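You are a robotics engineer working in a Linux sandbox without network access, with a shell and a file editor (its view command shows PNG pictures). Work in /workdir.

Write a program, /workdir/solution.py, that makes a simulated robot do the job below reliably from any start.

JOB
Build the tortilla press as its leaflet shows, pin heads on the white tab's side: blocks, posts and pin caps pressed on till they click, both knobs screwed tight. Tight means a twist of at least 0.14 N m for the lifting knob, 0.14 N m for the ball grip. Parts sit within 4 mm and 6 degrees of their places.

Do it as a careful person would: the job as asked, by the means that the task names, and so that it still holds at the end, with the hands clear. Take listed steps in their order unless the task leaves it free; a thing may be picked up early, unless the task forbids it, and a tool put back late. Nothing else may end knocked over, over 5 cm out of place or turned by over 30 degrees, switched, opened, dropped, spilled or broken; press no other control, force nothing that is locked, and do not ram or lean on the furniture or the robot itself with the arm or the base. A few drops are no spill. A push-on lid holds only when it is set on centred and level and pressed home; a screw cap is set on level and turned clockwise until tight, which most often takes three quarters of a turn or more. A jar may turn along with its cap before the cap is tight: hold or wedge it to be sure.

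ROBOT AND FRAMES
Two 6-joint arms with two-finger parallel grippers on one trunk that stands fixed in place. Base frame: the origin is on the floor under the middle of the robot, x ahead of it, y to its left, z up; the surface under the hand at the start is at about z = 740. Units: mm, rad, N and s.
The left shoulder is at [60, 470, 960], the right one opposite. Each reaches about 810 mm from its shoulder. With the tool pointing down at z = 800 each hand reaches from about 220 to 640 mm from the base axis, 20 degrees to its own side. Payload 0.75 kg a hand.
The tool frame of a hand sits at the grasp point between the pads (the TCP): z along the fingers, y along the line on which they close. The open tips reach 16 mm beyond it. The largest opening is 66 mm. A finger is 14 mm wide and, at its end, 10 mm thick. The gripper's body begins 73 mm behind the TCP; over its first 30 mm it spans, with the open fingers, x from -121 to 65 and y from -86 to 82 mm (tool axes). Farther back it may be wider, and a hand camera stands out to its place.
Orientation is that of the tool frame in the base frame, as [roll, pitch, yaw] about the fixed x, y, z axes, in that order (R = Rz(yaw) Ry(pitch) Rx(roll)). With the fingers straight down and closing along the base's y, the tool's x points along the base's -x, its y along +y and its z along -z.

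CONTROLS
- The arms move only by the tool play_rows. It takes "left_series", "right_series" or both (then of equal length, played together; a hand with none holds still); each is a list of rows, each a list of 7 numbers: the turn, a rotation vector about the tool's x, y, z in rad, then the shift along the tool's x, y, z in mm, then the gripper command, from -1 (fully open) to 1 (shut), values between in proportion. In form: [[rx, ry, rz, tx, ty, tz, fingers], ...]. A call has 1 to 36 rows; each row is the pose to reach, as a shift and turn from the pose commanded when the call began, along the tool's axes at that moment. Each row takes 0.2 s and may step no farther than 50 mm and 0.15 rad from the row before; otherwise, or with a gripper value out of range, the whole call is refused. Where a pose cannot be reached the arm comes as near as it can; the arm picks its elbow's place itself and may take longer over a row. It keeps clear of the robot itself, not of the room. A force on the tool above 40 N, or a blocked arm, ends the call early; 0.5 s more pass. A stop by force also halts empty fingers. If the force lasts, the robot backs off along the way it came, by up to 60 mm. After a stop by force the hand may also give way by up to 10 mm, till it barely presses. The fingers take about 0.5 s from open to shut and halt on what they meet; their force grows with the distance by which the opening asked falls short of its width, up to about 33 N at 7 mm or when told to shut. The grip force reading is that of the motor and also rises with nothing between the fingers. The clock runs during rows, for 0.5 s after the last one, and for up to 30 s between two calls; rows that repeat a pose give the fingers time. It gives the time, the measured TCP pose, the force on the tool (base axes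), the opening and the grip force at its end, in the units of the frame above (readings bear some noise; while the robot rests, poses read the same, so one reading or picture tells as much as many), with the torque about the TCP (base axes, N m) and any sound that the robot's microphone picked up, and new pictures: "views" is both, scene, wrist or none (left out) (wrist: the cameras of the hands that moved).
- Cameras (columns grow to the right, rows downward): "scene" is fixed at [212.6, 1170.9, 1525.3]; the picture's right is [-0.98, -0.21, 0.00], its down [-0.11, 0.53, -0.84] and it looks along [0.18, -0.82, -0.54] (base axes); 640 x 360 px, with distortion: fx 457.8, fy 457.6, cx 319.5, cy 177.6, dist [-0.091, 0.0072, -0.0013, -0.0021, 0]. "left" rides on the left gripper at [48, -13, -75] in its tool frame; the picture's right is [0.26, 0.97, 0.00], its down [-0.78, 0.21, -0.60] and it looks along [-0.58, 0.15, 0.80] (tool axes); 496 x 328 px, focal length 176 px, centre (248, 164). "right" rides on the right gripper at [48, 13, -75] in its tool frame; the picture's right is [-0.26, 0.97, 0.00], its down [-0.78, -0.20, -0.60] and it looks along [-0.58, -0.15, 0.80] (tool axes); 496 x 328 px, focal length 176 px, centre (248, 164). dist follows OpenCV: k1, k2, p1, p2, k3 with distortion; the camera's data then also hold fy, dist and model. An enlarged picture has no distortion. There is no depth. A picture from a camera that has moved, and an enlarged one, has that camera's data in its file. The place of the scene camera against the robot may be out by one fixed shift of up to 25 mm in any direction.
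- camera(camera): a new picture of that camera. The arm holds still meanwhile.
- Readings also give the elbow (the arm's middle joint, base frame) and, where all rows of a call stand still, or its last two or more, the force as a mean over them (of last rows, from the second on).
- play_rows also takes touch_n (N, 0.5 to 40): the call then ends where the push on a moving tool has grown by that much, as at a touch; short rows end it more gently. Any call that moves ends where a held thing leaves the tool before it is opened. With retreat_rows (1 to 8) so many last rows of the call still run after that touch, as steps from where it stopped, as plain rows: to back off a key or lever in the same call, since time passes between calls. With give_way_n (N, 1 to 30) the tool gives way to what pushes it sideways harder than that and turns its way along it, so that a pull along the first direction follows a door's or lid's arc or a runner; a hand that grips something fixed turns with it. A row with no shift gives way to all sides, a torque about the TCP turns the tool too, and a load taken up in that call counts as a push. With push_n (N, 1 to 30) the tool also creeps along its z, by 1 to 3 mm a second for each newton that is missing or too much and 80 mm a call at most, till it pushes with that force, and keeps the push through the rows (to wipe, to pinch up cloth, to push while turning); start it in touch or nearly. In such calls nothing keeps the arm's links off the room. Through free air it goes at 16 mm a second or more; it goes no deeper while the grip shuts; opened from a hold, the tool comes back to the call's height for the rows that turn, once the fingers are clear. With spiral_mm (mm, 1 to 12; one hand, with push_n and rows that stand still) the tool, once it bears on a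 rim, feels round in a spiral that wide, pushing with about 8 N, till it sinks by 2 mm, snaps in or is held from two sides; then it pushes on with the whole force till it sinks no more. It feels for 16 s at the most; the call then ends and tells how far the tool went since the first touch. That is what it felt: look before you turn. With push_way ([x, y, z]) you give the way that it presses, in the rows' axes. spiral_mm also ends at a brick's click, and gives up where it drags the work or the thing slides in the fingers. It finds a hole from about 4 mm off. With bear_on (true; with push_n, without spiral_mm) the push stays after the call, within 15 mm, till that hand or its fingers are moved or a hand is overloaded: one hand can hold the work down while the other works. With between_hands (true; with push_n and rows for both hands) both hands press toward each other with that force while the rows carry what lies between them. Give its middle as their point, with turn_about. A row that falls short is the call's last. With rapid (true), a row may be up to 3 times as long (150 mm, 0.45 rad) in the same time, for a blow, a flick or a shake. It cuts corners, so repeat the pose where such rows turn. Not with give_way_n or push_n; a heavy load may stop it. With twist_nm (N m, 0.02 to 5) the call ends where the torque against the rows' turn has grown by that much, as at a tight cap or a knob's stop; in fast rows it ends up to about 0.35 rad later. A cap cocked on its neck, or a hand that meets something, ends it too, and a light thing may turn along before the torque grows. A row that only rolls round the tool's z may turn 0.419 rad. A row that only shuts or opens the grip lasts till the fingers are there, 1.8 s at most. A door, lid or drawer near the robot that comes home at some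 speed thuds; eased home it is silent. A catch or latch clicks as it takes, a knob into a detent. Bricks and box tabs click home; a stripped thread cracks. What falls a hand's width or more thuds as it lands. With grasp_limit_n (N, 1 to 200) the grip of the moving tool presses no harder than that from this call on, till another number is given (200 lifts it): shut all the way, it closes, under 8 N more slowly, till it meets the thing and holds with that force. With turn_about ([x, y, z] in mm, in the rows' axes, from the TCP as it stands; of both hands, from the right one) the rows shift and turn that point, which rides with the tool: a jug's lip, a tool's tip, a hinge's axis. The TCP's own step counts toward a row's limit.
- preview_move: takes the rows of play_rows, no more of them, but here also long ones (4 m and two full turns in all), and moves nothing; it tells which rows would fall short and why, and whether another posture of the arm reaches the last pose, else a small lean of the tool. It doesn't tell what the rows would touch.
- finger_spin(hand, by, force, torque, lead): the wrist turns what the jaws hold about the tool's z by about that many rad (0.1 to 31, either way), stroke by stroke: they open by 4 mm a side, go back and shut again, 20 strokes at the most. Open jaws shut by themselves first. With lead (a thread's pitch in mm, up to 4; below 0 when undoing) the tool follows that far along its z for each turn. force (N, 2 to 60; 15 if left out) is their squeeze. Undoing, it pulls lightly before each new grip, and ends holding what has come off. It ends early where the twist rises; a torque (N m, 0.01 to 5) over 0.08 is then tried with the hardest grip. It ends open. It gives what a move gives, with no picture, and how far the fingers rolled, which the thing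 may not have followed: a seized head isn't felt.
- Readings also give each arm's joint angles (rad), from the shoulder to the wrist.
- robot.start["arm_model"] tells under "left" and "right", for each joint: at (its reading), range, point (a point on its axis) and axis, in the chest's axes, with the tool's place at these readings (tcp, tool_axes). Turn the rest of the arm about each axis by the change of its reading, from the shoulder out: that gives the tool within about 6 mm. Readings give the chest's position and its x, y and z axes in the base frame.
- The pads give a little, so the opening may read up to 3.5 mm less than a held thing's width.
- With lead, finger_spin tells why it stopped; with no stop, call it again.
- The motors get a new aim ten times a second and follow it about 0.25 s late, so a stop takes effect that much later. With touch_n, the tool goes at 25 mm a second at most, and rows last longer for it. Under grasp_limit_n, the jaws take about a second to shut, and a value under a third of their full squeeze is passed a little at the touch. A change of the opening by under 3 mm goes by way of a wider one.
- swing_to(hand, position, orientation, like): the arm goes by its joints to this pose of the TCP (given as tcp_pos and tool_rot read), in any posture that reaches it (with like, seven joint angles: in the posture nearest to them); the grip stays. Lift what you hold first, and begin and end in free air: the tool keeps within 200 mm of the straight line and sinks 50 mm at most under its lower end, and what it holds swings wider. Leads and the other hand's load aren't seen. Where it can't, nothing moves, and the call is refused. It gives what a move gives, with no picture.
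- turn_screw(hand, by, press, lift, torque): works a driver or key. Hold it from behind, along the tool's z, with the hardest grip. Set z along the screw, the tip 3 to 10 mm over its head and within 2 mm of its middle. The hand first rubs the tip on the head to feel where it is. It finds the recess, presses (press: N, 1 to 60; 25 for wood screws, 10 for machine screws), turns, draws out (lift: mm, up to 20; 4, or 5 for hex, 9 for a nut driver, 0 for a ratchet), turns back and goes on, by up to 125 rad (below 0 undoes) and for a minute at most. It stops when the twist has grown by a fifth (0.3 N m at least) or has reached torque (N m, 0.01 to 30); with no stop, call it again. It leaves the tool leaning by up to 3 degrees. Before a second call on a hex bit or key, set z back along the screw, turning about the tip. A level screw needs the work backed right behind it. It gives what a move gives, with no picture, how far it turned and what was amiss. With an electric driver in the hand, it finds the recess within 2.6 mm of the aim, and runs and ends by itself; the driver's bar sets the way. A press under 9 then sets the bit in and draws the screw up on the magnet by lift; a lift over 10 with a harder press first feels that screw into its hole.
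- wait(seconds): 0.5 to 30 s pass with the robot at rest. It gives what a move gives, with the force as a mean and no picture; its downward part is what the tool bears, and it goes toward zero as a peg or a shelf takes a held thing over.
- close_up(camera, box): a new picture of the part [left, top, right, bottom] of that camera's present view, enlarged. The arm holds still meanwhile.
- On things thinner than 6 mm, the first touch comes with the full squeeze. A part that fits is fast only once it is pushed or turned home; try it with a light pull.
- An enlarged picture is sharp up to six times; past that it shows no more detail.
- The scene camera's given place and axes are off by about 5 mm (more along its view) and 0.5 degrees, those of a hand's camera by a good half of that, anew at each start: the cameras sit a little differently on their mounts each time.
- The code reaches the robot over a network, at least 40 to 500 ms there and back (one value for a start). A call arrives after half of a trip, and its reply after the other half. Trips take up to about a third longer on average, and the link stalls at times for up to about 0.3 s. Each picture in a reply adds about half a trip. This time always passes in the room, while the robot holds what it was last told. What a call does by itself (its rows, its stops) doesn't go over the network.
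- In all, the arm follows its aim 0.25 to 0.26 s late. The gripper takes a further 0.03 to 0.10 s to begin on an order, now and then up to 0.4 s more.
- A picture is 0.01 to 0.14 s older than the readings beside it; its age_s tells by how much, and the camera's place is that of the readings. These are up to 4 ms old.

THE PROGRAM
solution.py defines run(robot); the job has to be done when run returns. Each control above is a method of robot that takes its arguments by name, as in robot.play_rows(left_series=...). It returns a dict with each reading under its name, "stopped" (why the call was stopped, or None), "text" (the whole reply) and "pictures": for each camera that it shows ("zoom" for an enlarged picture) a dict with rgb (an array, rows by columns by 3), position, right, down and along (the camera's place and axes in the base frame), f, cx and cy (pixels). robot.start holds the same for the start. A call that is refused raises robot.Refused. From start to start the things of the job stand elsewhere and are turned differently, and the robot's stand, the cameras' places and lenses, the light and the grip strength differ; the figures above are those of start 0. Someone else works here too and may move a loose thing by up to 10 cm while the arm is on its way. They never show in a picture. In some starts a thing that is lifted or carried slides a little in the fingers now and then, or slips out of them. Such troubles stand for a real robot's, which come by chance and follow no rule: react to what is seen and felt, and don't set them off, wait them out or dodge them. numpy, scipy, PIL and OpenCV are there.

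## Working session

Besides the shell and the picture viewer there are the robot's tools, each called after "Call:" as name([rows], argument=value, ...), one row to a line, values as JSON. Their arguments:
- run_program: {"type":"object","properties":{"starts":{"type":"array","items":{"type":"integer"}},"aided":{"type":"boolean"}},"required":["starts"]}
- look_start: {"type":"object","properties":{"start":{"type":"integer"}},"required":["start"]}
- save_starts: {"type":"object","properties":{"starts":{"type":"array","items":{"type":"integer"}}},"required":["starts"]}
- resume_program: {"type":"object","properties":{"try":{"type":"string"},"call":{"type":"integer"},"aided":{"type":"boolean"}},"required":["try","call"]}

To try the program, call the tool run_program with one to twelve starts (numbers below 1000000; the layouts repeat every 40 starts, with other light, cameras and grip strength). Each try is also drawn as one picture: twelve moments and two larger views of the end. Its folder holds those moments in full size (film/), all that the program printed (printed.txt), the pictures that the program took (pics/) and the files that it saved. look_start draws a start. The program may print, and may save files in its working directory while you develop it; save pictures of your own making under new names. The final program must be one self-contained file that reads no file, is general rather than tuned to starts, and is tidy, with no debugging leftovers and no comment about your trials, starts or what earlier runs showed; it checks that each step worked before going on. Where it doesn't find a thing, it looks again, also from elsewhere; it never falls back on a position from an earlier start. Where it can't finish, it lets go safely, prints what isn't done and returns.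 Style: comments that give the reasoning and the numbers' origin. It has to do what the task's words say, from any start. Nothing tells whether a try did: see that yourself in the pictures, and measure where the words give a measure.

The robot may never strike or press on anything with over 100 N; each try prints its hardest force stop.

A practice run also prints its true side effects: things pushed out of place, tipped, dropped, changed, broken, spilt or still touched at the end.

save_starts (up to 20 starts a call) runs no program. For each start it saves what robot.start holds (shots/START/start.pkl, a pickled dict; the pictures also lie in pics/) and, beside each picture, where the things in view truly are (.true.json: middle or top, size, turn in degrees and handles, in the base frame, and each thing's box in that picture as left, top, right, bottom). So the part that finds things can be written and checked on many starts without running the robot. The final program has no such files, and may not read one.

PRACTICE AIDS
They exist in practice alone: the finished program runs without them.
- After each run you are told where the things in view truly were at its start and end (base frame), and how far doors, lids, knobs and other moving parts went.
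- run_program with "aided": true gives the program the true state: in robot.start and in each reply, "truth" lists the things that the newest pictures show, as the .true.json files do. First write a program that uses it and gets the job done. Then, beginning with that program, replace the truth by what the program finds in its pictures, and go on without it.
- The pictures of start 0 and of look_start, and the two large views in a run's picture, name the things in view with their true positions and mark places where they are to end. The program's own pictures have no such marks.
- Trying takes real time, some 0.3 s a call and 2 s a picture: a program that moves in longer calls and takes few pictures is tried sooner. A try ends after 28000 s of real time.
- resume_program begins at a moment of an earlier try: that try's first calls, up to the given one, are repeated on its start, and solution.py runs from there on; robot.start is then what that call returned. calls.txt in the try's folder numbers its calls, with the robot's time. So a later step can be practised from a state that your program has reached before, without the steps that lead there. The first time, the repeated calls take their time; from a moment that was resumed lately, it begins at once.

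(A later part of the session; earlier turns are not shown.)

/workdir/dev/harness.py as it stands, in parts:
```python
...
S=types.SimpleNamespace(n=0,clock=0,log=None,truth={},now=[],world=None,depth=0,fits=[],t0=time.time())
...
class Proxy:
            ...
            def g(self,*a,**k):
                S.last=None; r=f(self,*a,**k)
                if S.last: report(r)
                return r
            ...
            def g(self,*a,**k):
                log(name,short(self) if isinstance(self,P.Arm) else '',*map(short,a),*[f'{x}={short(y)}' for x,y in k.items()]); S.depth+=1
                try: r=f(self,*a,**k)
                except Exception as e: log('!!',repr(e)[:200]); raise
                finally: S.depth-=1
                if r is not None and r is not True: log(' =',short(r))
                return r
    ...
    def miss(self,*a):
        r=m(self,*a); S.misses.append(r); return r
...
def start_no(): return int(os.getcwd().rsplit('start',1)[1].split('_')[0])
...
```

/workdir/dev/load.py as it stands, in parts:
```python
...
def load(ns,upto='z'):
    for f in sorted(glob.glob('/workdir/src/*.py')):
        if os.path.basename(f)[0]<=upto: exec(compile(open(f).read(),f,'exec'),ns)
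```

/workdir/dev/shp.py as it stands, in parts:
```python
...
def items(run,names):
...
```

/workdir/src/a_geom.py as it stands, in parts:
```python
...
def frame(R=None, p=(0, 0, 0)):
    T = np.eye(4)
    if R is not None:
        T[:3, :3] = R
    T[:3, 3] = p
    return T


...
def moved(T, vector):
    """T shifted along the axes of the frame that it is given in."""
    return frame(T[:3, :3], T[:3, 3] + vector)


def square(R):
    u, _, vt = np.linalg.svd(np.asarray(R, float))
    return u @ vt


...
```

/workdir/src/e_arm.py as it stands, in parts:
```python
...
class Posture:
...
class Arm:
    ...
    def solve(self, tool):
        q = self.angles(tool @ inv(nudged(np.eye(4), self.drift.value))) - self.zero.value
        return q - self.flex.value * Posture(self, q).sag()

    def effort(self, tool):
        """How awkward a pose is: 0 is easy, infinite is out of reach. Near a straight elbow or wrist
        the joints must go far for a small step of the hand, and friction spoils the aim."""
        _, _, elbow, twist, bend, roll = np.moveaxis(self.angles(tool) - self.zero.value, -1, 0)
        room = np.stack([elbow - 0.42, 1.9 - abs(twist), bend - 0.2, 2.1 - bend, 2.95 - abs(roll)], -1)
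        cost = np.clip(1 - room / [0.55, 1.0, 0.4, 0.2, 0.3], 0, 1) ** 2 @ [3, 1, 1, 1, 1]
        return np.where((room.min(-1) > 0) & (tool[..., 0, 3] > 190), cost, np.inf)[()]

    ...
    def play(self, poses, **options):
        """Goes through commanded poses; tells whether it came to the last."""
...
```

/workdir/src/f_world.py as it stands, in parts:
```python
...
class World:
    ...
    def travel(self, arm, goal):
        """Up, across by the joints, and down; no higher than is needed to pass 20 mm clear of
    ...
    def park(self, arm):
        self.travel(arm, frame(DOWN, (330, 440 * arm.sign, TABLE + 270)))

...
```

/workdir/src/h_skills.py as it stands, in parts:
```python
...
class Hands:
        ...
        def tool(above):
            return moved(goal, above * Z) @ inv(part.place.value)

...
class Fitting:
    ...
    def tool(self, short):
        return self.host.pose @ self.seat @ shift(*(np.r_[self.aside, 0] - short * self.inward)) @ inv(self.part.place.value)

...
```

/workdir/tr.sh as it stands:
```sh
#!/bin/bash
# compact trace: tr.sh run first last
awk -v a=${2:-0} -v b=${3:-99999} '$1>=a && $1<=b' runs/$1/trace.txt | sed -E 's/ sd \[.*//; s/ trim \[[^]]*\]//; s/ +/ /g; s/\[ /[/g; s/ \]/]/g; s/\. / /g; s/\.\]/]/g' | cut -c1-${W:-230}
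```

```bash
cd /workdir && W=260 ./tr.sh 020_start18 225 300 | grep -v "fit base ok"
```

```text
 225 366.7 travel left [350.6 367.9 817.7]z[0 0 -1]
 227 368.8 fit base FAIL sup 0.06 sur 4.1 n 235 d [-0.3 1.8 1.3] [0.2 0.1 -0]
 228 371.9 close_in left [352.6 367.9 787.7]z[0 0 -1] True 0.3/-0.9/0.1 [-0.9 -0.1 0.3] F [-4.4 1.6 2.1]
 229 371.9 fit base FAIL sup 0.08 sur 2.9 n 240 d [0.1 0.8 1.4] [0.3 0.2 -0.2]
 230 371.9 fit long pin FAIL sup 0.00 sur 0.0 n 3 d [0 0 0] [0 0 0]
 232 375.2 glide left [363.6 368 787.7]z[0 0 -1] True left [1.5 0.4 -0.2] F [-5.9 1.3 1.6] 
 233 375.2 fit base FAIL sup 0.06 sur 3.3 n 238 d [-0 1.9 1.2] [0.1 0.1 -0.1]
 234 375.2 fit long pin FAIL sup 0.00 sur 0.0 n 0 d [0 0 0] [0 0 0]
 234 375.2 3 pin at [0.89 0.88 -5.58] [('long pin', [412.0, 370.0, 764.0], 99.0, 71, [739.0, 789.0], {})]
 235 377.7 glide left [366.6 368 787.7]z[0 0 -1] True left [1.3 0.2 -0.8] F [-6 0.5 2.1] 
 236 377.7 fit base FAIL sup 0.05 sur 3.7 n 229 d [-0.2 2.8 1.2] [0.1 -0 0.2]
 237 377.7 fit long pin FAIL sup 0.00 sur 0.0 n 0 d [0 0 0] [0 0 0]
 237 377.7 0 pin at [0.89 0.88 -5.58] [('long pin', [412.0, 370.0, 764.0], 99.0, 71, [739.0, 789.0], {})]
 238 380.3 glide left [368.6 368 787.7]z[0 0 -1] True left [1.5 0.1 -0.8] F [-4.5 1.1 1.5] 
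 239 380.3 fit base FAIL sup 0.05 sur 3.9 n 230 d [-0.2 2.9 1.4] [0.1 -0 0.3]
 240 380.3 fit long pin FAIL sup 0.00 sur 0.0 n 0 d [0 0 0] [0 0 0]
 240 380.3 -2 pin at [0.89 0.88 -5.58] [('long pin', [412.0, 370.0, 764.0], 99.0, 71, [739.0, 789.0], {})]
 241 382.9 glide left [370.6 368 787.7]z[0 0 -1] True left [1.8 0.3 -0.6] F [-5.5 0 1.5] 
 242 382.9 fit base FAIL sup 0.04 sur 2.7 n 232 d [0 1.6 1.1] [0.2 0.1 -0.1]
 243 382.9 fit long pin FAIL sup 0.00 sur 0.0 n 3 d [0 0 0] [0 0 0]
 243 382.9 -4 pin at [0.89 0.88 -5.58] [('long pin', [412.0, 370.0, 764.0], 99.0, 71, [739.0, 789.0], {})]
 244 386.0 glide left [354.6 367.9 787.7]z[0 0 -1] True left [0.3 -0.2 -0.7] F [7.2 -1.5 -5.2] 
 245 388.4 glide left [354.3 368.1 838.3]z[-0 0 -1] True left [1 -0.5 0.7] F [0.4 0.4 -5.2] 
 245 388.4 == checkpoint 245 done 8
 245 388.4 fetch cap18 base8 [-92 42 32]z[0 1 0]
 245 388.4 plan cap18 left width 16 1.6/42 > 0.6/42 [539.3 481.8 748]z[-0 -1 0] False cpu 2.7
 245 388.4 pick cap18 Hold
 245 388.4 travel left [569.8 23 825.6]z[0.67 -0 -0.74]
 247 395.1 fit cap ok sup 0.86 sur 0.7 n 164 d [0.5 -0.3 -0.6] [0.3 0.5 0]
 248 398.2 close_in left [569.5 23.4 782.5]z[0.67 0.01 -0.75] True 2.2/6.1/0.4 [-1.8 1.3 -6.1] F [-4.8 4.8 2.2]
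 249 398.2 fit cap ok sup 0.73 sur 0.8 n 145 d [-0.3 0.5 -0.2] [-0.1 -0.1 0]
 250 401.3 truth short pin [568.0, 58.0, 758.0] 90.0 90 [747.0, 768.0]
 250 401.3 truth cap [574.0, 24.0, 757.0] 91.0 87 [748.0, 766.0]
 250 401.3 truth cap [575.0, -10.0, 757.0] 90.0 87 [749.0, 766.0]
 250 401.3 truth rest [575.0, 41.0, 748.0] -90.0 0 [740.0, 757.0]
 252 406.1 truth cap [574.0, 25.0, 757.0] 92.0 88 [749.0, 766.0]
 252 406.1 truth cap [575.0, -9.0, 757.0] 90.0 87 [749.0, 766.0]
 252 406.1 truth rest [575.0, 42.0, 748.0] -90.0 0 [740.0, 757.0]
 253 408.5 truth short pin [568.0, 59.0, 758.0] 91.0 90 [747.0, 768.0]
 253 408.5 truth cap [574.0, 26.0, 757.0] 92.0 88 [749.0, 766.0]
 253 408.5 truth cap [575.0, -8.0, 757.0] 90.0 87 [749.0, 766.0]
 253 408.5 truth rest [575.0, 43.0, 748.0] -89.0 0 [740.0, 757.0]
 255 413.3 close_in left [569.3 23.3 782.6]z[0.67 0 -0.74] True 1.8/-0.6/0.2 1.4/2.3/0.5 1.6/-1.9/0.1 1.7/2.1/0.3 1.5/-4.1/0.3 0.5/2.9/0.2 [-0.2 -0.4 -2.9] F [-8.6 12.1 3.7]
 256 415.1 truth cap [574.0, 26.0, 757.0] 90.0 89 [749.0, 765.0]
 256 415.1 truth cap [575.0, -8.0, 757.0] 89.0 88 [748.0, 766.0]
 256 415.1 glide left [569.3 23.3 770.6]z[0.67 0 -0.74] True left [-0.5 0.4 -2.2] F [-9.8 12 4.1] 
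 257 416.5 truth short pin [569.0, 54.0, 758.0] 91.0 90 [747.0, 768.0]
 257 416.5 truth cap [575.0, 20.0, 757.0] 89.0 89 [749.0, 765.0]
 257 416.5 truth cap [576.0, -14.0, 757.0] 90.0 89 [749.0, 765.0]
 257 416.5 truth rest [576.0, 37.0, 748.0] -90.0 0 [740.0, 757.0]
 257 416.5 fingers left 0 gap 14.8
 258 418.5 glide left [570.7 21.3 802.7]z[0.67 -0 -0.74] True left [1.3 -0.5 7.8] F [10.1 -12.1 -6.1] 
 259 418.5 fit cap ok sup 0.69 sur 1.1 n 151 d [0.1 0.4 -1] [0.2 -0.3 -0]
 259 418.5 = [-2.8 -0.8 -9.6]z[-0.74 -0.01 0.68]
 259 418.5 set_down left [539.3 481.8 748]z[-0 -1 0]
 259 418.5 travel left [539.3 477.2 788.3]z[0 -0.68 -0.74]
 261 425.8 fit cap ok sup 0.75 sur 0.7 n 145 d [0 0.1 -0.5] [-0.1 -0.1 -0]
 262 428.7 close_in left [539.3 476.7 771.2]z[0 -0.68 -0.74] True 1.2/-0.8/0.4 [1.2 -0.3 0.8] F [-8 -2.7 4.1]
 263 430.3 glide left [539.3 476.7 762.2]z[0 -0.68 -0.74] True left [-1.3 -0.5 -1.9] F [-8 -2.3 4.3] 
 263 430.3 let_go left room=10
 264 431.7 truth cap [545.0, 473.0, 748.0] -1.0 90 [738.0, 758.0]
 264 431.7 fingers left 26.5 gap 26.3
 264 431.7 = cap18
 265 434.1 glide left [541.3 477.4 818.5]z[0 -0.68 -0.74] True left [0.2 0.4 4.6] F [10.3 2.7 -5.6] 
 266 434.1 fit cap ok sup 0.86 sur 2.7 n 166 d [3.2 -0.8 1.4] [2.1 -0.2 0]
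 266 434.1 plan cap18 left width 16 0.1/14 > 0.2/12 [461.6 368.5 774.7]z[1 0.01 0] True cpu 0.3
 266 434.1 pick cap18 Hold
 266 434.1 travel left [543.4 469.5 816.9]z[0 0.24 -0.97]
 268 438.6 fit cap ok sup 0.85 sur 1.7 n 77 d [0.1 -1.7 -0.1] [-0.7 -0.2 0]
 269 441.7 close_in left [543.4 469.9 773.8]z[0 0.23 -0.97] True 1.1/-0.6/0.1 [-1 0.5 0.6] F [0.1 0.8 3.5]
 270 441.7 fit cap ok sup 0.78 sur 0.9 n 138 d [0.2 -0.6 0.2] [-0.3 -0.1 0]
 271 444.7 close_in left [543.5 469.9 773.6]z[0 0.23 -0.97] True 1.0/-0.9/0.2 [1 -0.1 0.9] F [2.1 0.4 2.6]
 272 446.5 glide left [543.5 469.9 760.8]z[0 0.23 -0.97] True left [2.6 -0.4 2.2] F [-5.2 -0.2 2.6] 
 273 447.9 truth cap [544.0, 473.0, 749.0] -1.0 90 [740.0, 759.0]
 273 447.9 fingers left 0 gap 15.0
 274 449.9 glide left [541.2 470.4 788.6]z[-0.01 0.23 -0.97] True left [1.8 1.2 4.3] F [4.3 -1.4 -5.5] 
 275 449.9 fit cap ok sup 0.72 sur 0.8 n 99 d [0.1 0.5 -0.4] [-0.6 -0.1 0]
 275 449.9 = [12.8 -3.4 -8.4]z[-0.97 -0.02 -0.24]
 275 449.9 = (left [-92 42 32]z[-0 1 -0])
 276 449.9 travel left [490 368.6 811]z[-0.22 -0 -0.98]
 278 455.7 fit base FAIL sup 0.07 sur 3.6 n 191 d [-3.7 1 0.6] [0 0.1 0.3]
 279 455.7 fit cap ok sup 0.81 sur 1.2 n 100 d [-0 1 -0.2] [0.8 0.1 0]
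 280 459.4 truth disc [447.0, 277.0, 773.0] -107.0 2 [759.0, 786.0]
 280 459.4 truth plate [468.0, 287.0, 786.0] -110.0 4 [761.0, 810.0]
 281 461.8 truth disc [447.0, 276.0, 773.0] -107.0 3 [759.0, 786.0]
 281 461.8 truth plate [469.0, 286.0, 786.0] -110.0 4 [761.0, 810.0]
 281 461.8 > play_rows {} heard: pop
 282 464.2 truth disc [448.0, 276.0, 773.0] -107.0 3 [759.0, 787.0]
 283 465.5 truth disc [448.0, 276.0, 773.0] -107.0 2 [759.0, 786.0]
 283 465.5 truth block [523.0, 349.0, 775.0] 70.0 0 [762.0, 788.0]
 283 465.5 > play_rows {} stops so far: 1, the hardest at 40 N | stopped in row 3 (left hand): the force on the tool passed its limit at 40 N (the readings are from after the stop); the commanded pose is now the measured one
 283 465.5 close_in left [486 368.6 785.2]z[-0.21 -0 -0.98] False 11.7/5.5/1.5 11.5/5.5/1.3 11.2/5.7/1.3 [-5.7 -1.6 -11.1] F [2.9 -0.6 5.5]
 284 465.5 truth disc [448.0, 276.0, 772.0] -107.0 2 [759.0, 786.0]
 284 465.5 fit base FAIL sup 0.05 sur 2.8 n 206 d [-3 1 0.5] [0 0.1 0.2]
 285 465.5 truth plate [469.0, 286.0, 786.0] -110.0 3 [761.0, 810.0]
 285 465.5 fit long pin ok sup 0.32 sur 1.4 n 42 d [5 -0.2 0.3] [0 1 0]
 286 465.5 fit cap ok sup 0.84 sur 0.7 n 101 d [-0 0.5 -0.1] [-0.1 0.1 0]
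 287 465.5 truth plate [470.0, 286.0, 785.0] -110.0 3 [761.0, 810.0]
 287 465.5 == checkpoint 287 cap lined
 288 470.2 truth disc [448.0, 276.0, 773.0] -107.0 3 [759.0, 787.0]
 288 470.2 truth plate [470.0, 286.0, 786.0] -110.0 4 [761.0, 810.0]
 288 470.2 > play_rows {} stops so far: 1, the hardest at 40 N
 289 472.6 > play_rows {} stops so far: 1, the hardest at 40 N
 290 474.1 truth disc [448.0, 276.0, 773.0] -107.0 2 [759.0, 786.0]
 290 474.1 > play_rows {} stops so far: 2, the hardest at 40 N | stopped in row 4 (left hand): the force on the tool passed its limit at 40 N (the readings are from after the stop); the commanded pose is now the measured one
 290 474.1 close_in left [482.1 368.8 785.4]z[-0.21 -0 -0.98] False 11.2/9.5/2.3 10.9/9.6/2.2 [-9.6 -0.5 -10.9] F [-2.3 -0.3 5.2]
 291 474.1 fit base FAIL sup 0.07 sur 3.3 n 200 d [-3.4 -0.1 0.5] [0 0.1 0.3]
 292 474.1 truth plate [470.0, 286.0, 786.0] -109.0 3 [761.0, 810.0]
 292 474.1 fit cap ok sup 0.86 sur 0.5 n 99 d [-0 0.3 -0.1] [-0.2 0.1 0]
 292 474.1 miss [0.5 12.9 21.8] turn [-1.5 0.8 -0.3]
 293 477.5 truth disc [448.0, 276.0, 773.0] -107.0 3 [759.0, 787.0]
 293 477.5 truth plate [470.0, 286.0, 786.0] -109.0 4 [761.0, 810.0]
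 293 477.5 > play_rows {} stops so far: 2, the hardest at 40 N
 293 477.5 glide left [477.2 368.8 785.1]z[-0.21 -0 -0.98] True left [-13.5 -0.8 -11.6] F [15.6 1.4 31.3] miss [0.4 11.8 21.1] turn [-3.1 1.3 -0.6]
 294 477.5 fit cap ok sup 0.83 sur 0.2 n 100 d [-0 0 0] [-0.1 0.1 0]
 294 477.5 miss [0.7 11.5 21.3] turn [-3.2 1.3 -0.6] [('long pin', [412.0, 370.0, 764.0], 99.0, 71, [739.0, 789.0], {}), ('cap', [488.0, 368.0, 789.0], 90.0, 86, [778.0, 799.0], {}), ('cap', [575.0, -14.0, 757.0], 90.0, 88, [749.0, 765.0], {})]
 295 480.2 truth disc [448.0, 275.0, 773.0] -106.0 3 [759.0, 787.0]
 295 480.2 > play_rows {} stops so far: 2, the hardest at 40 N
 295 480.2 glide left [474.2 368.7 785.1]z[-0.21 -0 -0.98] True left [-15.8 -1 -11.7] F [18.9 0.5 27.2] miss [0.5 11.8 20.4] turn [-3.4 1.8 -0.6]
 296 480.2 fit cap ok sup 0.84 sur 0.2 n 100 d [0 -0 -0] [-0.1 0.1 0]
 296 480.2 miss [0.4 11.6 20.7] turn [-3.5 1.9 -0.6] [('long pin', [412.0, 370.0, 764.0], 99.0, 71, [739.0, 789.0], {}), ('cap', [487.0, 368.0, 789.0], 91.0, 86, [778.0, 799.0], {}), ('cap', [575.0, -14.0, 757.0], 90.0, 88, [749.0, 765.0], {})]
 297 483.3 truth plate [469.0, 286.0, 786.0] -108.0 4 [761.0, 810.0]
 297 483.3 truth block [465.0, 369.0, 776.0] -110.0 0 [763.0, 789.0]
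 297 483.3 > play_rows {} stops so far: 2, the hardest at 40 N
 297 483.3 glide left [471.2 368.7 785.1]z[-0.22 -0 -0.98] True left [-16.3 -1.8 -11.5] F [15.9 2.4 26.9] miss [1.1 11.6 18] turn [-3.5 2.7 -0.5]
 298 483.3 fit cap ok sup 0.83 sur 0.1 n 100 d [0 -0 0] [-0 0 0]
 298 483.3 miss [0.9 11.6 18.5] turn [-3.6 2.7 -0.5] [('long pin', [412.0, 370.0, 764.0], 99.0, 71, [739.0, 789.0], {}), ('cap', [485.0, 369.0, 789.0], 92.0, 86, [778.0, 799.0], {}), ('cap', [575.0, -14.0, 757.0], 90.0, 88, [749.0, 765.0], {})]
 299 486.4 truth base [462.0, 273.0, 756.0] -110.0 0 [740.0, 772.0]
 299 486.4 > play_rows {} stops so far: 2, the hardest at 40 N
 299 486.4 glide left [468.2 368.7 785.1]z[-0.22 -0 -0.98] True left [-18.9 -1.8 -11.5] F [23.2 -0.2 25.6] miss [1 11.5 17.6] turn [-4.2 2.8 -0.7]
 300 486.4 truth disc [447.0, 275.0, 773.0] -106.0 3 [759.0, 787.0]
 300 486.4 truth long pin [411.0, 370.0, 764.0] 99.0 71 [739.0, 788.0]
 300 486.4 truth block [465.0, 369.0, 776.0] -110.0 1 [763.0, 789.0]
 300 486.4 fit cap ok sup 0.82 sur 0.1 n 100 d [-0 -0 0] [0.1 0 0]
 300 486.4 miss [0.8 11.5 18] turn [-4.1 2.8 -0.7] [('long pin', [411.0, 370.0, 764.0], 99.0, 71, [739.0, 788.0], {}), ('cap', [485.0, 369.0, 789.0], 91.0, 85, [778.0, 799.0], {}), ('cap', [575.0, -14.0, 757.0], 90.0, 88, [749.0, 765.0], {})]
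 300 486.4 == checkpoint 300 cap on
 300 486.4 let_go left base8 2
```

```bash
cd /workdir && cat > solution.py <<'E'
import sys; sys.path.insert(0,'/workdir/dev')
from harness import *
from prog import *
def run(robot):
    w=S.world=World(Proxy(robot)); L,R=w.arms; data=[]; rng=np.random.default_rng(start_no())
    for a in w.arms: w.park(a)
    for arm in w.arms:
        k=0
        while k<9:
            reach=[330,420,500,560,610,660,700,450,580][k]; head=rng.uniform(-50,0)*DEG*arm.sign
            T=frame(rot(rng.uniform(-180,180)*DEG*Z)@DOWN@rot(-rng.uniform(0,45)*DEG*Y),(60+reach*np.cos(head),470*arm.sign+reach*np.sin(head),880))
            if not np.isfinite(arm.effort(T)) or T[0,3]>640 or T[0,3]<260 or arm.effort(T)>2: continue
            k+=1; w.travel(arm,T); q0=arm.solve(T); c=q0+Posture(arm,q0).sag(); F=np.array([5,13,10,5,5,5])/1000
            def go(name,s,offs):
                arm.play([Posture(arm,c+o).tool for o in offs]); data.append(dict(side=arm.side,k=k,name=name,s=s,q0=q0,q=arm.q,c=c,strain=arm.strain,last=offs[-1]))
            for name in ('slow','fast','dither'):
              for rep in range(2):
                s=rng.choice([-1,1],6)
                for s in (s,-s):
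                    if name=='slow': offs=[-s*(2.5*F+.008)*x for x in (1,1,.8,.6,.45,.3,.2,.1,.05,0,0)]
                    elif name=='fast': offs=[-s*(2.5*F+.008)*x for x in (1,1,.5,0,0)]
                    else: offs=[-s*F*x for x in (2.5,2.5,-2,-2,1.6,1.6,-1.3,-1.3,1.1,1.1,-.9,-.9,.7,.7,0)]
                    go(name,s,offs)
        w.park(arm)
    pickle.dump(data,open('fr.pkl','wb'))
E
```

```text
(no output)
```

Call:
run_program(starts=[1,2], aided=true)

```text
start 1: the program ran to its end; ended at 640 s after 238 calls; force stops 0; side effects: none; picture: runs/021_start1/film.png
truly, at the start (base frame, mm): press base middle [401.0, 105.0, 756.0], turned -91.0 degrees; pressing disc middle [520.0, 375.0, 751.0], turned -91.0 degrees; top plate middle [347.0, 388.0, 759.0], turned -86.0 degrees; press lever middle [541.0, 111.0, 756.0], turned -104.0 degrees; long pin middle [529.0, -60.0, 758.0], turned 90.0 degrees; short pin middle [518.0, -94.0, 758.0], turned 90.0 degrees; hinge block middle [669.0, -144.0, 753.0], turned -136.0 degrees; hinge block middle [383.0, -176.0, 753.0], turned -19.0 degrees; lever post middle [411.0, -67.0, 773.0], turned 36.0 degrees; lever post middle [320.0, -92.0, 773.0], turned 16.0 degrees; pin cap middle [525.0, -127.0, 757.0], turned 90.0 degrees; pin cap middle [525.0, -161.0, 757.0], turned 90.0 degrees; lifting knob middle [387.0, -126.0, 750.0], turned 28.0 degrees; ball grip middle [532.0, -211.0, 759.0], turned -7.0 degrees; pin rest middle [525.0, -110.0, 748.0], turned -90.0 degrees; tortilla press leaflet middle [776.0, 173.0, 873.0], turned -87.0 degrees
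truly, at the end (base frame, mm): press base middle [401.0, 105.0, 756.0], turned -91.0 degrees; pressing disc middle [520.0, 375.0, 751.0], turned -91.0 degrees; top plate middle [347.0, 388.0, 759.0], turned -86.0 degrees; press lever middle [541.0, 111.0, 756.0], turned -104.0 degrees; long pin middle [529.0, -60.0, 758.0], turned 90.0 degrees; short pin middle [518.0, -94.0, 758.0], turned 90.0 degrees; hinge block middle [669.0, -144.0, 753.0], turned -136.0 degrees; hinge block middle [383.0, -176.0, 753.0], turned -19.0 degrees; lever post middle [411.0, -67.0, 773.0], turned 36.0 degrees; lever post middle [320.0, -92.0, 773.0], turned 16.0 degrees; pin cap middle [525.0, -127.0, 757.0], turned 90.0 degrees; pin cap middle [525.0, -161.0, 757.0], turned 90.0 degrees; lifting knob middle [387.0, -126.0, 750.0], turned 28.0 degrees; ball grip middle [532.0, -211.0, 759.0], turned -7.0 degrees; sieve disc middle [350.0, 585.0, 751.0], turned 90.0 degrees; mill paddle middle [485.0, 580.0, 786.0], turned 120.0 degrees

start 2: the program ran to its end; ended at 791 s after 239 calls; force stops 0; side effects: none; picture: runs/021_start2/film.png
truly, at the start (base frame, mm): press base middle [405.0, 98.0, 756.0], turned -91.0 degrees; pressing disc middle [548.0, 320.0, 751.0], turned 11.0 degrees; top plate middle [356.0, 393.0, 759.0], turned -83.0 degrees; press lever middle [636.0, -66.0, 756.0], turned 90.0 degrees; long pin middle [529.0, -60.0, 758.0], turned 90.0 degrees; short pin middle [518.0, -94.0, 758.0], turned 90.0 degrees; hinge block middle [283.0, 18.0, 753.0], turned 103.0 degrees; hinge block middle [404.0, -83.0, 753.0], turned 118.0 degrees; lever post middle [371.0, -185.0, 773.0], turned -57.0 degrees; lever post middle [523.0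, 32.0, 773.0], turned -58.0 degrees; pin cap middle [525.0, -127.0, 757.0], turned 90.0 degrees; pin cap middle [525.0, -161.0, 757.0], turned 90.0 degrees; lifting knob middle [343.0, -65.0, 750.0], turned 166.0 degrees; ball grip middle [436.0, -188.0, 759.0], turned -103.0 degrees; pin rest middle [525.0, -110.0, 748.0], turned -90.0 degrees
truly, at the end (base frame, mm): press base middle [405.0, 98.0, 756.0], turned -91.0 degrees; pressing disc middle [548.0, 320.0, 751.0], turned 11.0 degrees; top plate middle [356.0, 393.0, 759.0], turned -83.0 degrees; press lever middle [636.0, -66.0, 756.0], turned 90.0 degrees; long pin middle [529.0, -60.0, 758.0], turned 90.0 degrees; short pin middle [518.0, -94.0, 758.0], turned 90.0 degrees; hinge block middle [283.0, 18.0, 753.0], turned 103.0 degrees; hinge block middle [404.0, -83.0, 753.0], turned 118.0 degrees; lever post middle [371.0, -185.0, 773.0], turned -57.0 degrees; lever post middle [523.0, 32.0, 773.0], turned -58.0 degrees; pin cap middle [525.0, -127.0, 757.0], turned 90.0 degrees; pin cap middle [525.0, -161.0, 757.0], turned 90.0 degrees; lifting knob middle [343.0, -65.0, 750.0], turned 166.0 degrees; ball grip middle [436.0, -188.0, 759.0], turned -103.0 degrees; sieve disc middle [350.0, 585.0, 751.0], turned 90.0 degrees; mill paddle middle [485.0, 580.0, 786.0], turned 120.0 degrees
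```

```bash
cd /workdir && cat > dev/an20.py <<'E'
import sys; sys.path.insert(0,'/workdir/dev')
from harness import *
from prog import *
np.set_printoptions(precision=1)
import collections
sd=collections.defaultdict(list)
for run in ('021_start1','021_start2'):
  D=pickle.load(open(f'runs/{run}/fr.pkl','rb'))
  for side in ('left','right'):
    rows=[]
    for k in range(1,10):
        out=''
        for name in ('slow','fast','dither'):
            d=[x for x in D if x['side']==side and x['k']==k and x['name']==name]
            s=np.array([x['s'] for x in d]); e=np.array([x['c']-x['q'] for x in d])*1000
            fr=(e*s).mean(0); b=e.mean(0); res=e-b-s*fr; sd[name].append(res.std(0)*np.sqrt(2))
            if name=='slow': rows.append(((d[0]['c']-d[0]['q0'])[1]*1000,f'sag {((d[0]["c"]-d[0]["q0"])*1000)[1:5]} F {fr} bias {b}'))
            if name=='fast': rows[-1]=(rows[-1][0],rows[-1][1]+f' fastF {fr[:3]}')
            if name=='dither': rows[-1]=(rows[-1][0],rows[-1][1]+f' dF {fr[:3]}')
    print(run,side)
    for _,t in sorted(rows)[::2]: print('  ',' '.join(t.split()))
for n in sd: print(n,np.sqrt(np.mean(np.square(sd[n]),0)))
E
python3 dev/an20.py
```

```text
021_start1 left
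   sag [-22. -9.7 0.4 -4.1] F [ 3.8 17.1 2.4 -0.3 3.8 2.8] bias [ -1. -27.1 -12.6 5.3 -1. -6.7] fastF [ 1. 19.1 10.5] dF [ 0.4 -2. 4. ]
   sag [-20.3 -8.9 0.1 -1.6] F [ 2.3 18. -0.1 1. 5.1 -0.6] bias [ -1.7 -25.8 -11.5 -0.2 -1.4 -2.3] fastF [ 0.1 18.4 5.9] dF [ 0.1 -0.1 2.1]
   sag [-17.8 -8.7 -1.9 -2.3] F [ 2.9 15.9 8.2 0.6 2.6 -0.2] bias [ -1.2 -21.4 -14.4 2. 0.2 -4.5] fastF [ 0.6 15.7 4.9] dF [ 0.6 0.8 -0.9]
   sag [-14.1 -7.9 -2.7 -1.5] F [ 4.3 13.5 6.9 2.6 2.8 -1.9] bias [ -1.9 -19.1 -11.4 1.8 -1.1 -6.4] fastF [ 1.2 13.6 6.2] dF [-0.3 -0.5 -0.6]
   sag [-8.7 -6.7 2.5 0. ] F [ 1.4 11. 8.5 1.8 4. 7.5] bias [ -1.6 -11.9 -10.5 5.1 3.2 -4.8] fastF [ 3.7 10.3 7.2] dF [ 1.8 -0.2 0.8]
021_start1 right
   sag [-23. -9.6 -2. -3.2] F [ 2.1 9.8 -3.9 0.5 2.6 0.5] bias [ 5. -18.5 -15.9 -0.5 -1.5 0.9] fastF [-0. 15.9 5.7] dF [ 0.5 -2.1 5.4]
   sag [-19.2 -8.5 4. -0.6] F [ 2.7 14.2 2.6 3.5 4.6 0.7] bias [ 3.9 -25.8 -5.4 8.5 -3. -0.7] fastF [ 0.6 16.7 4.2] dF [-0.5 -3.5 6.5]
   sag [-17.1 -8.6 -1.4 -2.3] F [ 1.9 15.1 4.1 5.6 2. 6.7] bias [ 4.9 -23.2 -9.1 -0.4 -3. 0.3] fastF [ 1.5 15.3 7.5] dF [0.2 2.9 0.4]
   sag [-13.4 -7.3 0.2 0.3] F [ 2. 12.8 6. 1.8 2.7 2.6] bias [ 4.7 -19.9 -6.2 4.4 -0.4 1. ] fastF [ 1.1 12.4 6.7] dF [ 2.2 -1.1 1.8]
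   sag [-10.3 -6. 3.5 2. ] F [ 1.8 11.9 8.3 1.7 5.1 1.9] bias [ 5. -13.9 -6.1 7.7 1.9 -1.5] fastF [ 3. 10.2 6.9] dF [1.2 0.4 0.7]
021_start2 left
   sag [-22.9 -9.6 1.8 -3.3] F [ 2.1 17.5 0.2 1.1 5.1 1.1] bias [ -2.3 -28.5 -2.3 0.1 -3.3 1.5] fastF [-0.7 14.5 9.9] dF [ 2.2 7.2 -1.4]
   sag [-20. -8.9 -0.4 -1.8] F [ 2.7 17.5 0.9 1.9 4.2 4.5] bias [ -2.1 -24. -9.3 -1.8 0.3 2.8] fastF [ 0.2 15.8 7.6] dF [ 2.2 -3. 2. ]
   sag [-17.4 -8.5 -1.8 -1.8] F [ 3. 17.2 8.4 2.4 2.7 -0.7] bias [ -2.9 -20.6 -9.8 -2. 0.8 1.6] fastF [ 1.6 13.2 7.7] dF [ 0.2 -0.7 -2.8]
   sag [-14.6 -7.5 -0.7 0.2] F [ 1.7 14.5 3.6 2. 0.9 1.8] bias [ -3.2 -20.5 -5.3 -0.7 -0.4 -0.2] fastF [ 1.9 10.8 10.5] dF [-1.2 -1.3 -1.5]
   sag [-7.2 -6.5 3.2 0.7] F [3.1 8.7 6.2 0.5 3.3 1.1] bias [ -3.7 -11.4 -8.4 -3.8 4.4 5.5] fastF [2.3 9.4 7.4] dF [-0.6 1.2 3.4]
021_start2 right
   sag [-22.5 -9.7 0.4 -3.7] F [ 1.5 16.5 -0.6 3. 5.1 -1.1] bias [ 6.5 -21.5 -17.6 -0.6 1.1 1.7] fastF [-1.1 15. 1.2] dF [0.1 0.7 3.5]
   sag [-19.7 -7.8 -6.8 1.2] F [ 2.9 13.1 1.7 5.2 0.2 4.5] bias [ 6.3 -28.1 -5.9 -7.5 -0.8 2.4] fastF [ 0.6 18.8 9.6] dF [1.7 0.4 1.5]
   sag [-18.3 -6.7 1.3 3.6] F [ 2.6 17. 4.2 3.5 1.8 2.3] bias [ 4.9 -23.7 -11.7 1.8 5.2 -0.6] fastF [ 1.5 16.8 6.2] dF [ 1.6 -2.7 2. ]
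   sag [-17.4 -8.7 -0.9 -3. ] F [ 2. 17.6 1.2 1.7 -5.6 1.3] bias [ 7.5 -23.6 -8.7 -2. -0.9 1.8] fastF [ 0.9 16.3 6.2] dF [ 2. -0.1 -1.3]
   sag [-9.8 -6.5 1.9 0.8] F [ 2.2 12.5 8. 1.9 3.4 2.5] bias [ 5.3 -17.6 -5.4 4.4 0.1 -1.1] fastF [ 1.9 12.8 9.9] dF [1.1 2.2 1.3]
slow [1.5 2.7 4.4 3.1 4.5 3.7]
fast [1.9 3.9 7.4 3.8 5.3 4.7]
dither [1.9 4.6 7.  2.5 4.4 3.5]
```

```bash
cd /workdir && cat > dev/an21.py <<'E'
import sys; sys.path.insert(0,'/workdir/dev')
from harness import *
from prog import *
np.set_printoptions(precision=1)
D=[dict(x,run=r) for r in ('021_start1','021_start2') for x in pickle.load(open(f'runs/{r}/fr.pkl','rb'))]
for name in ('slow','fast'):
  for far in (0,1):
    A=[];B=[]
    for i in range(0,len(D),2):
        a,b=D[i],D[i+1]
        if a['name']==name and ((a['c']-a['q0'])[1]<-.017)==far: A.append(a['s']); B.append((b['q']-a['q'])*500)
    A=np.array(A,float);B=np.array(B); M=np.linalg.lstsq(A,B,rcond=None)[0]; print(name,far,len(A),'res',(B-A@M).std(0)); print(M.T[1:5])
for k in (6,7,2):
  d=[x for x in D if x['run']=='021_start1' and x['side']=='left' and x['k']==k and x['name']!='dither']
  print(k,d[0]['q0'].round(2).tolist())
  for x in d: print(x['name'],x['s'],(x['c']-x['q'])*1000)
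E
python3 dev/an21.py
```

```text
slow 0 28 res [1.  2.  1.7 1.9 2.4 2.2]
[[-0.2 13.   0.4 -0.3  0.9 -0.1]
 [ 1.2 -1.4  6.   0.4 -1.3  0.6]
 [-0.  -0.5  0.2  2.  -0.4  0.2]
 [-0.9  1.9  1.   0.3  2.9  0. ]]
slow 1 44 res [0.8 2.1 3.1 2.3 2.6 2.3]
[[ 0.7 16.2 -0.2 -0.1  0.4  0.7]
 [-0.4 -2.4  3.6 -0.6 -1.5 -0. ]
 [ 0.1  0.1  0.1  2.2 -0.1  0.2]
 [ 0.4  1.5  1.3  0.6  2.5  0.8]]
fast 0 28 res [1.1 1.9 2.5 2.9 2.2 3.8]
[[-0.2 12.3  0.4  0.3  0.4  0.1]
 [-0.2 -0.8  7.9 -0.1 -0.8 -0.5]
 [ 0.3 -0.  -1.2  2.7 -0.4 -0.7]
 [-0.1  0.8  0.1 -0.1  3.3  0.6]]
fast 1 44 res [1.  2.8 5.  2.4 3.8 2.7]
[[-0.1 16.   0.3 -0.2 -0.1  0.1]
 [ 0.2  0.4  6.4  0.6 -0.2  0.5]
 [ 0.1  0.4 -0.2  2.4 -0.1  0.1]
 [-0.   0.  -0.3 -0.9  2.1 -0.5]]
6 [0.68, 0.96, 0.71, 0.5, 1.08, -0.99]
slow [-1  1  1 -1 -1 -1] [ -1.7 -16.5  -4.9  -2.   -6.6  -0.3]
slow [ 1 -1 -1  1  1  1] [  2.3 -43.  -19.6   8.2   6.3  -1.7]
slow [-1 -1 -1  1  1 -1] [ -1.9 -40.7 -14.6   2.2   5.7   5.5]
slow [ 1  1  1 -1 -1  1] [  2.9  -6.1 -19.5  -1.    9.3   4.6]
fast [-1  1 -1  1  1  1] [ -4.6  -8.3 -26.2  10.7  10.   -2.2]
fast [ 1 -1  1 -1 -1 -1] [  0.7 -43.4 -14.1  -2.6   3.9   0. ]
fast [ 1 -1 -1 -1  1 -1] [  0.7 -43.  -26.2  -3.9  10.9   4. ]
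fast [-1  1  1  1 -1  1] [ -0.3  -6.4 -12.2   4.7   3.    2.1]
7 [0.59, 0.9, 0.89, 0.08, 0.6, -0.11]
slow [ 1 -1 -1  1  1  1] [  4.3 -43.  -15.3   1.1  -1.4   0.4]
slow [-1  1  1 -1 -1 -1] [ -4.1 -10.6 -10.7   3.9  -4.2  -6.8]
slow [ 1 -1  1  1  1 -1] [  1.2 -45.4  -9.8   8.9   7.  -12.2]
slow [-1  1 -1 -1 -1  1] [ -5.4  -9.5 -14.5   7.5  -5.2  -8.3]
fast [-1 -1  1  1 -1 -1] [ -1.6 -48.    4.6   0.8 -14.3  -1.4]
fast [ 1  1 -1 -1  1  1] [  0.1 -14.2 -12.    5.6  -3.2  -7.8]
fast [-1 -1  1  1  1 -1] [ -0.4 -49.2   1.4  -0.1  -5.    2.6]
fast [ 1  1 -1 -1 -1  1] [  1.8  -6.4 -23.9  -0.4   2.6   1.4]
2 [0.23, 0.36, 1.76, -0.48, 1.1, 1.88]
slow [ 1 -1  1 -1 -1  1] [ -0.2 -32.6  -3.7  -1.1  -3.7  -5. ]
slow [-1  1 -1  1  1 -1] [ -2.3  -2.1 -24.3   0.5   7.8  -3.5]
slow [-1  1 -1 -1 -1  1] [ -5.2  -8.1 -14.2  -4.   -5.5   2.1]
slow [ 1 -1  1  1  1 -1] [  2.2 -30.4  -5.8   0.9   4.8  -6.3]
fast [-1  1 -1  1  1  1] [ -6.2  -4.7 -22.2   6.1   7.2  -7.1]
fast [ 1 -1  1 -1 -1 -1] [ -1.4 -33.6  -0.6  -4.6  -4.  -10. ]
fast [-1 -1  1  1  1 -1] [ -3.7 -34.3  -0.7   2.7   3.1  -4.8]
fast [ 1  1 -1 -1 -1  1] [  3.   -7.  -17.6  -6.5  -5.4   3.4]
```

```bash
cd /workdir && cat > dev/an22.py <<'E'
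import sys; sys.path.insert(0,'/workdir/dev')
from harness import *
from prog import *
np.set_printoptions(precision=1)
D=[dict(x,run=r) for r in ('021_start1','021_start2') for x in pickle.load(open(f'runs/{r}/fr.pkl','rb'))]
class A: pass
for j in (1,2,3,4):
    rows=[];y=[]
    for x in D:
        if x['name']=='dither': continue
        a=A(); a.sign=1 if x['side']=='left' else -1; a.shoulder=np.array([60,470*a.sign,960.]); p=Posture(a,x['q0'])
        links=np.array([p.upper[:,2],p.fore[:,2],p.tool[:3,2],p.upper[:,0],p.tool[:3,0]]); g=(p.axes@np.cross(links,Z).T)[j]
        sg=abs(p.sag()[j])*1000
        rows.append([*(g if j==1 else g[[1,2,4]] if j==2 else g[[2,4]]),1,x['s'][j],x['s'][j]*sg]); y.append((x['c']-x['q'])[j]*1000)
    rows=np.array(rows);y=np.array(y); m=np.linalg.lstsq(rows,y,rcond=None)[0]; print(j,m.round(2).tolist(),(y-rows@m).std())
E
python3 dev/an22.py
cat > solution.py <<'E'
import sys; sys.path.insert(0,'/workdir/dev')
from harness import *
from prog import *
def run(robot):
    w=S.world=World(Proxy(robot)); L,R=w.arms; data=[]; rng=np.random.default_rng(start_no())
    for a in w.arms: w.park(a)
    V={'A':(6,(0.6,1,0.7,0.4,0.2,0.1,0,0)),'B':(14,(1,1,.7,.5,.35,.22,.12,.05,0,0)),'C':(8,(1,1,*np.linspace(.8,0,14),0)),'D':(10,(1,1,1,0,0,0)),'E':(14,(1,1,.75,.5,.25,0,0))}
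    for arm in w.arms:
        k=0
        while k<4:
            reach=[480,600,640,680][k]; head=rng.uniform(-50,-20)*DEG*arm.sign
            T=frame(rot(rng.uniform(-180,180)*DEG*Z)@DOWN@rot(-rng.uniform(0,45)*DEG*Y),(60+reach*np.cos(head),470*arm.sign+reach*np.sin(head),860))
            if not np.isfinite(arm.effort(T)) or T[0,3]>640 or T[0,3]<260 or arm.effort(T)>1: continue
            k+=1; w.travel(arm,T); q=arm.solve(T); sag=Posture(arm,q).sag(); F=np.array([3,7+500*abs(sag[1]),9,4,4,4])/1000
            back=arm.solve(moved(T,3*Z))-q; s=np.where(back<0,1,-1)
            for name,(more,shares) in V.items():
                trim=np.zeros(6); ms=[]
                for n in range(7):
                    aim=q+sag*1.2+s*F+trim
                    arm.play([Posture(arm,aim+x*(back-s*(2*F+more/1000))).tool for x in shares])
                    trim+=(.8 if n==0 else .5)*(q-arm.q); ms.append(np.r_[arm.miss(T,(0,0,20)),q-arm.q])
                data.append(dict(side=arm.side,k=k,name=name,q=q,m=np.array(ms)))
        w.park(arm)
    pickle.dump(data,open('fr.pkl','wb'))
E
```

```text
1 [14.94, 20.87, 4.8, 12.26, 1.25, 15.68, 7.68, 0.41] 3.967984897738255
2 [9.98, -1.03, -2.18, -0.17, 16.41, -1.31] 7.039289603377001
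3 [0.97, -4.37, 0.74, 1.48, 0.37] 4.086439915582326
4 [7.65, 2.35, 1.09, 3.65, -0.5] 5.124876806841951
```

Call:
run_program(starts=[1,2], aided=true)

```text
start 1: the program ran to its end; ended at 738 s after 292 calls; force stops 0; side effects: none; picture: runs/022_start1/film.png
truly, at the start (base frame, mm): press base middle [401.0, 105.0, 756.0], turned -91.0 degrees; pressing disc middle [520.0, 375.0, 751.0], turned -91.0 degrees; top plate middle [347.0, 388.0, 759.0], turned -86.0 degrees; press lever middle [541.0, 111.0, 756.0], turned -104.0 degrees; long pin middle [529.0, -60.0, 758.0], turned 90.0 degrees; short pin middle [518.0, -94.0, 758.0], turned 90.0 degrees; hinge block middle [669.0, -144.0, 753.0], turned -136.0 degrees; hinge block middle [383.0, -176.0, 753.0], turned -19.0 degrees; lever post middle [411.0, -67.0, 773.0], turned 36.0 degrees; lever post middle [320.0, -92.0, 773.0], turned 16.0 degrees; pin cap middle [525.0, -127.0, 757.0], turned 90.0 degrees; pin cap middle [525.0, -161.0, 757.0], turned 90.0 degrees; lifting knob middle [387.0, -126.0, 750.0], turned 28.0 degrees; ball grip middle [532.0, -211.0, 759.0], turned -7.0 degrees; pin rest middle [525.0, -110.0, 748.0], turned -90.0 degrees; tortilla press leaflet middle [776.0, 173.0, 873.0], turned -87.0 degrees
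truly, at the end (base frame, mm): press base middle [401.0, 105.0, 756.0], turned -91.0 degrees; pressing disc middle [520.0, 375.0, 751.0], turned -91.0 degrees; top plate middle [347.0, 388.0, 759.0], turned -86.0 degrees; press lever middle [541.0, 111.0, 756.0], turned -104.0 degrees; long pin middle [529.0, -60.0, 758.0], turned 90.0 degrees; short pin middle [518.0, -94.0, 758.0], turned 90.0 degrees; hinge block middle [669.0, -144.0, 753.0], turned -136.0 degrees; hinge block middle [383.0, -176.0, 753.0], turned -19.0 degrees; lever post middle [411.0, -67.0, 773.0], turned 36.0 degrees; lever post middle [320.0, -92.0, 773.0], turned 16.0 degrees; pin cap middle [525.0, -127.0, 757.0], turned 90.0 degrees; pin cap middle [525.0, -161.0, 757.0], turned 90.0 degrees; lifting knob middle [387.0, -126.0, 750.0], turned 28.0 degrees; ball grip middle [532.0, -211.0, 759.0], turned -7.0 degrees; sieve disc middle [350.0, 585.0, 751.0], turned 90.0 degrees; mill paddle middle [485.0, 580.0, 786.0], turned 120.0 degrees

start 2: the program ran to its end; ended at 892 s after 292 calls; force stops 0; side effects: none; picture: runs/022_start2/film.png
truly, at the start (base frame, mm): press base middle [405.0, 98.0, 756.0], turned -91.0 degrees; pressing disc middle [548.0, 320.0, 751.0], turned 11.0 degrees; top plate middle [356.0, 393.0, 759.0], turned -83.0 degrees; press lever middle [636.0, -66.0, 756.0], turned 90.0 degrees; long pin middle [529.0, -60.0, 758.0], turned 90.0 degrees; short pin middle [518.0, -94.0, 758.0], turned 90.0 degrees; hinge block middle [283.0, 18.0, 753.0], turned 103.0 degrees; hinge block middle [404.0, -83.0, 753.0], turned 118.0 degrees; lever post middle [371.0, -185.0, 773.0], turned -57.0 degrees; lever post middle [523.0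, 32.0, 773.0], turned -58.0 degrees; pin cap middle [525.0, -127.0, 757.0], turned 90.0 degrees; pin cap middle [525.0, -161.0, 757.0], turned 90.0 degrees; lifting knob middle [343.0, -65.0, 750.0], turned 166.0 degrees; ball grip middle [436.0, -188.0, 759.0], turned -103.0 degrees; pin rest middle [525.0, -110.0, 748.0], turned -90.0 degrees
truly, at the end (base frame, mm): press base middle [405.0, 98.0, 756.0], turned -91.0 degrees; pressing disc middle [548.0, 320.0, 751.0], turned 11.0 degrees; top plate middle [356.0, 393.0, 759.0], turned -83.0 degrees; press lever middle [636.0, -66.0, 756.0], turned 90.0 degrees; long pin middle [529.0, -60.0, 758.0], turned 90.0 degrees; short pin middle [518.0, -94.0, 758.0], turned 90.0 degrees; hinge block middle [283.0, 18.0, 753.0], turned 103.0 degrees; hinge block middle [404.0, -83.0, 753.0], turned 118.0 degrees; lever post middle [371.0, -185.0, 773.0], turned -57.0 degrees; lever post middle [523.0, 32.0, 773.0], turned -58.0 degrees; pin cap middle [525.0, -127.0, 757.0], turned 90.0 degrees; pin cap middle [525.0, -161.0, 757.0], turned 90.0 degrees; lifting knob middle [343.0, -65.0, 750.0], turned 166.0 degrees; ball grip middle [436.0, -188.0, 759.0], turned -103.0 degrees; sieve disc middle [350.0, 585.0, 751.0], turned 90.0 degrees; mill paddle middle [485.0, 580.0, 786.0], turned 120.0 degrees
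```

```bash
cd /workdir && cat > dev/an23.py <<'E'
import pickle,numpy as np,sys
np.set_printoptions(precision=1,suppress=True,linewidth=200)
D=[x for r in sys.argv[1:] for x in pickle.load(open(f'runs/{r}/fr.pkl','rb'))]
for name in sorted({x['name'] for x in D}):
    m=np.array([x['m'] for x in D if x['name']==name]); lat=np.hypot(m[...,0],m[...,1])
    print(name,'lateral rms by try',np.sqrt((lat**2).mean(0)),'z',np.sqrt((m[...,2]**2).mean(0)),'share<0.7',(lat[:,2:]<.7).mean().round(2),'joints',np.sqrt((m[:,2:,6:]**2).mean((0,1)))*1000)
E
python3 dev/an23.py 022_start1 022_start2
```

```text
A lateral rms by try [3.  1.4 1.3 1.2 1.1 1.2 1.2] z [2.8 1.9 1.6 1.9 1.7 1.8 1.5] share<0.7 0.31 joints [1.8 3.4 4.8 4.6 4.4 5.2]
B lateral rms by try [2.9 1.7 1.3 0.9 1.1 1.2 0.9] z [2.9 2.5 1.5 1.6 1.3 1.5 1.2] share<0.7 0.32 joints [1.4 2.4 5.5 6.5 4.4 7.1]
C lateral rms by try [3.3 1.1 1.2 1.1 0.8 1.3 1.2] z [2.6 1.2 1.9 2.1 1.7 1.5 2.3] share<0.7 0.4 joints [1.6 3.3 4.8 6.3 4.7 7.1]
D lateral rms by try [3.6 2.  2.7 2.1 2.  1.9 2.2] z [2.4 2.2 1.1 2.1 1.5 1.7 1.8] share<0.7 0.12 joints [ 3.3  6.7 12.8  8.5  8.4  9.8]
E lateral rms by try [2.8 1.6 1.3 1.2 1.3 1.3 1.3] z [2.  1.2 1.  1.2 1.7 0.9 1.3] share<0.7 0.31 joints [1.9 4.1 7.7 4.9 5.5 5.7]
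```

```bash
cd /workdir && python3 - <<'E'
import pickle,numpy as np,sys
np.set_printoptions(precision=1,suppress=True,linewidth=200)
D=[x for r in ['022_start1'] for x in pickle.load(open(f'runs/{r}/fr.pkl','rb'))]
for x in D:
    if x['name'] in 'C' and x['side']=='left':
        print(x['k'],x['q'].round(2).tolist()); print(np.c_[x['m'][:,:3],x['m'][:,6:]*1000])
E
grep -n "force\|rot" runs/022_start1/printed.txt | head -3; python3 - <<'E'
import pickle
s=pickle.load(open('/workdir/shots/1/start.pkl','rb')); print({k:v for k,v in s.items() if k.startswith('left')})
E
```

```text
1 [0.59, 0.61, 1.33, 0.03, 1.3, -2.87]
[[ 1.3  0.5  2.  -0.7 -0.3 -6.7 -3.7  6.7  0.9]
 [ 0.   1.   0.6 -1.7 -2.2  1.7 -0.3  1.3 -2.2]
 [-0.2  0.4 -0.4 -0.5 -0.3  2.  -0.1 -0.9 -0.1]
 [ 0.7 -0.4  2.  -0.4 -2.7 -2.5  0.7  1.7 -1. ]
 [ 0.2  0.4 -1.4 -1.2  4.6 -3.   0.7  2.1 -1. ]
 [ 0.3 -0.6  2.3  1.3 -4.2 -1.1 -1.4  1.2  1.2]
 [ 0.4 -0.8  0.9 -0.5 -2.   0.1  3.2 -2.3  1.1]]
2 [0.29, 0.84, 0.94, 0.28, 1.15, -0.98]
[[ 1.2  0.2  2.9 -0.5 -1.6 -6.6 -1.6  4.4  2.6]
 [ 0.2  0.5  0.3 -1.2  4.  -9.4 -0.5  9.9  0.8]
 [ 0.5 -0.2  1.3 -0.2 -1.4 -1.   1.  -0.4 -4.3]
 [-0.2  0.5  0.  -0.1  1.9 -4.6 -2.4  6.3  3.7]
 [ 0.2  0.2  0.5 -0.1  2.5 -7.2 -2.   7.   0.4]
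 [-0.6  0.3 -1.9 -0.9  2.   2.8  2.5 -1.  -2.8]
 [ 1.5 -1.5  3.4  2.7 -4.3 -2.5 -2.6 -3.9  1. ]]
3 [0.42, 0.85, 0.95, 0.08, 0.91, -0.19]
[[ -0.5   0.4   0.7  -0.3  -0.5  -2.7  -0.    6.9   0.8]
 [  0.6   0.3  -0.1  -0.2   3.8  -7.8  -2.4   6.3   2.4]
 [  0.8  -0.9   3.7   1.3  -2.9  -5.7  -2.5   3.8   0.6]
 [ -0.3   0.5  -1.5  -0.9   2.6  -1.    1.7   2.4  -2.9]
 [  0.    0.3  -0.4  -1.3  -2.6   7.5   3.9  -7.8  -2.9]
 [  0.8   0.5  -0.1  -1.5   4.9 -10.    0.9   7.9   1.1]
 [  0.1  -1.2   2.3   2.3  -3.8   0.8  -2.4  -1.8   1. ]]
4 [0.87, 0.97, 0.83, -0.7, 0.85, 1.12]
[[-0.3 -0.1  0.9 -0.6  0.6 -7.4 10.8  7.3 -9.9]
 [-0.6  0.5 -0.1  0.8 -1.7  3.3 -1.9  1.9 -0. ]
 [ 0.4 -0.1  0.7  0.6  0.3 -1.2 -4.3  0.5  1.6]
 [ 0.4 -1.4  2.1  1.2  0.5 -5.8 -1.4  0.8  3.7]
 [ 1.  -0.2  1.7 -3.  -3.3  0.3  7.4 -5.2 -6.1]
 [-0.4  0.5  0.8  0.1 -3.3  3.4  0.   1.3  1.1]
 [-0.1  0.   0.7  1.3 -1.3  2.  -5.9  0.3  4.6]]
{'left_tcp_pos': [378.4, 174.5, 1000.7], 'left_tool_rot': [3.131, -0.014, 3.138], 'left_wrist_force': [0.1, -0.5, -0.4], 'left_torque': [-0.02, 0.01, 0.03], 'left_finger_gap': 66.1, 'left_gripper_force': 0.0, 'left_joint angles': [0.747, 0.278, 0.0, 1.4, 0.003, 1.482, 0.744], 'left_elbow': [161.9, 374.1, 1232.7]}
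```

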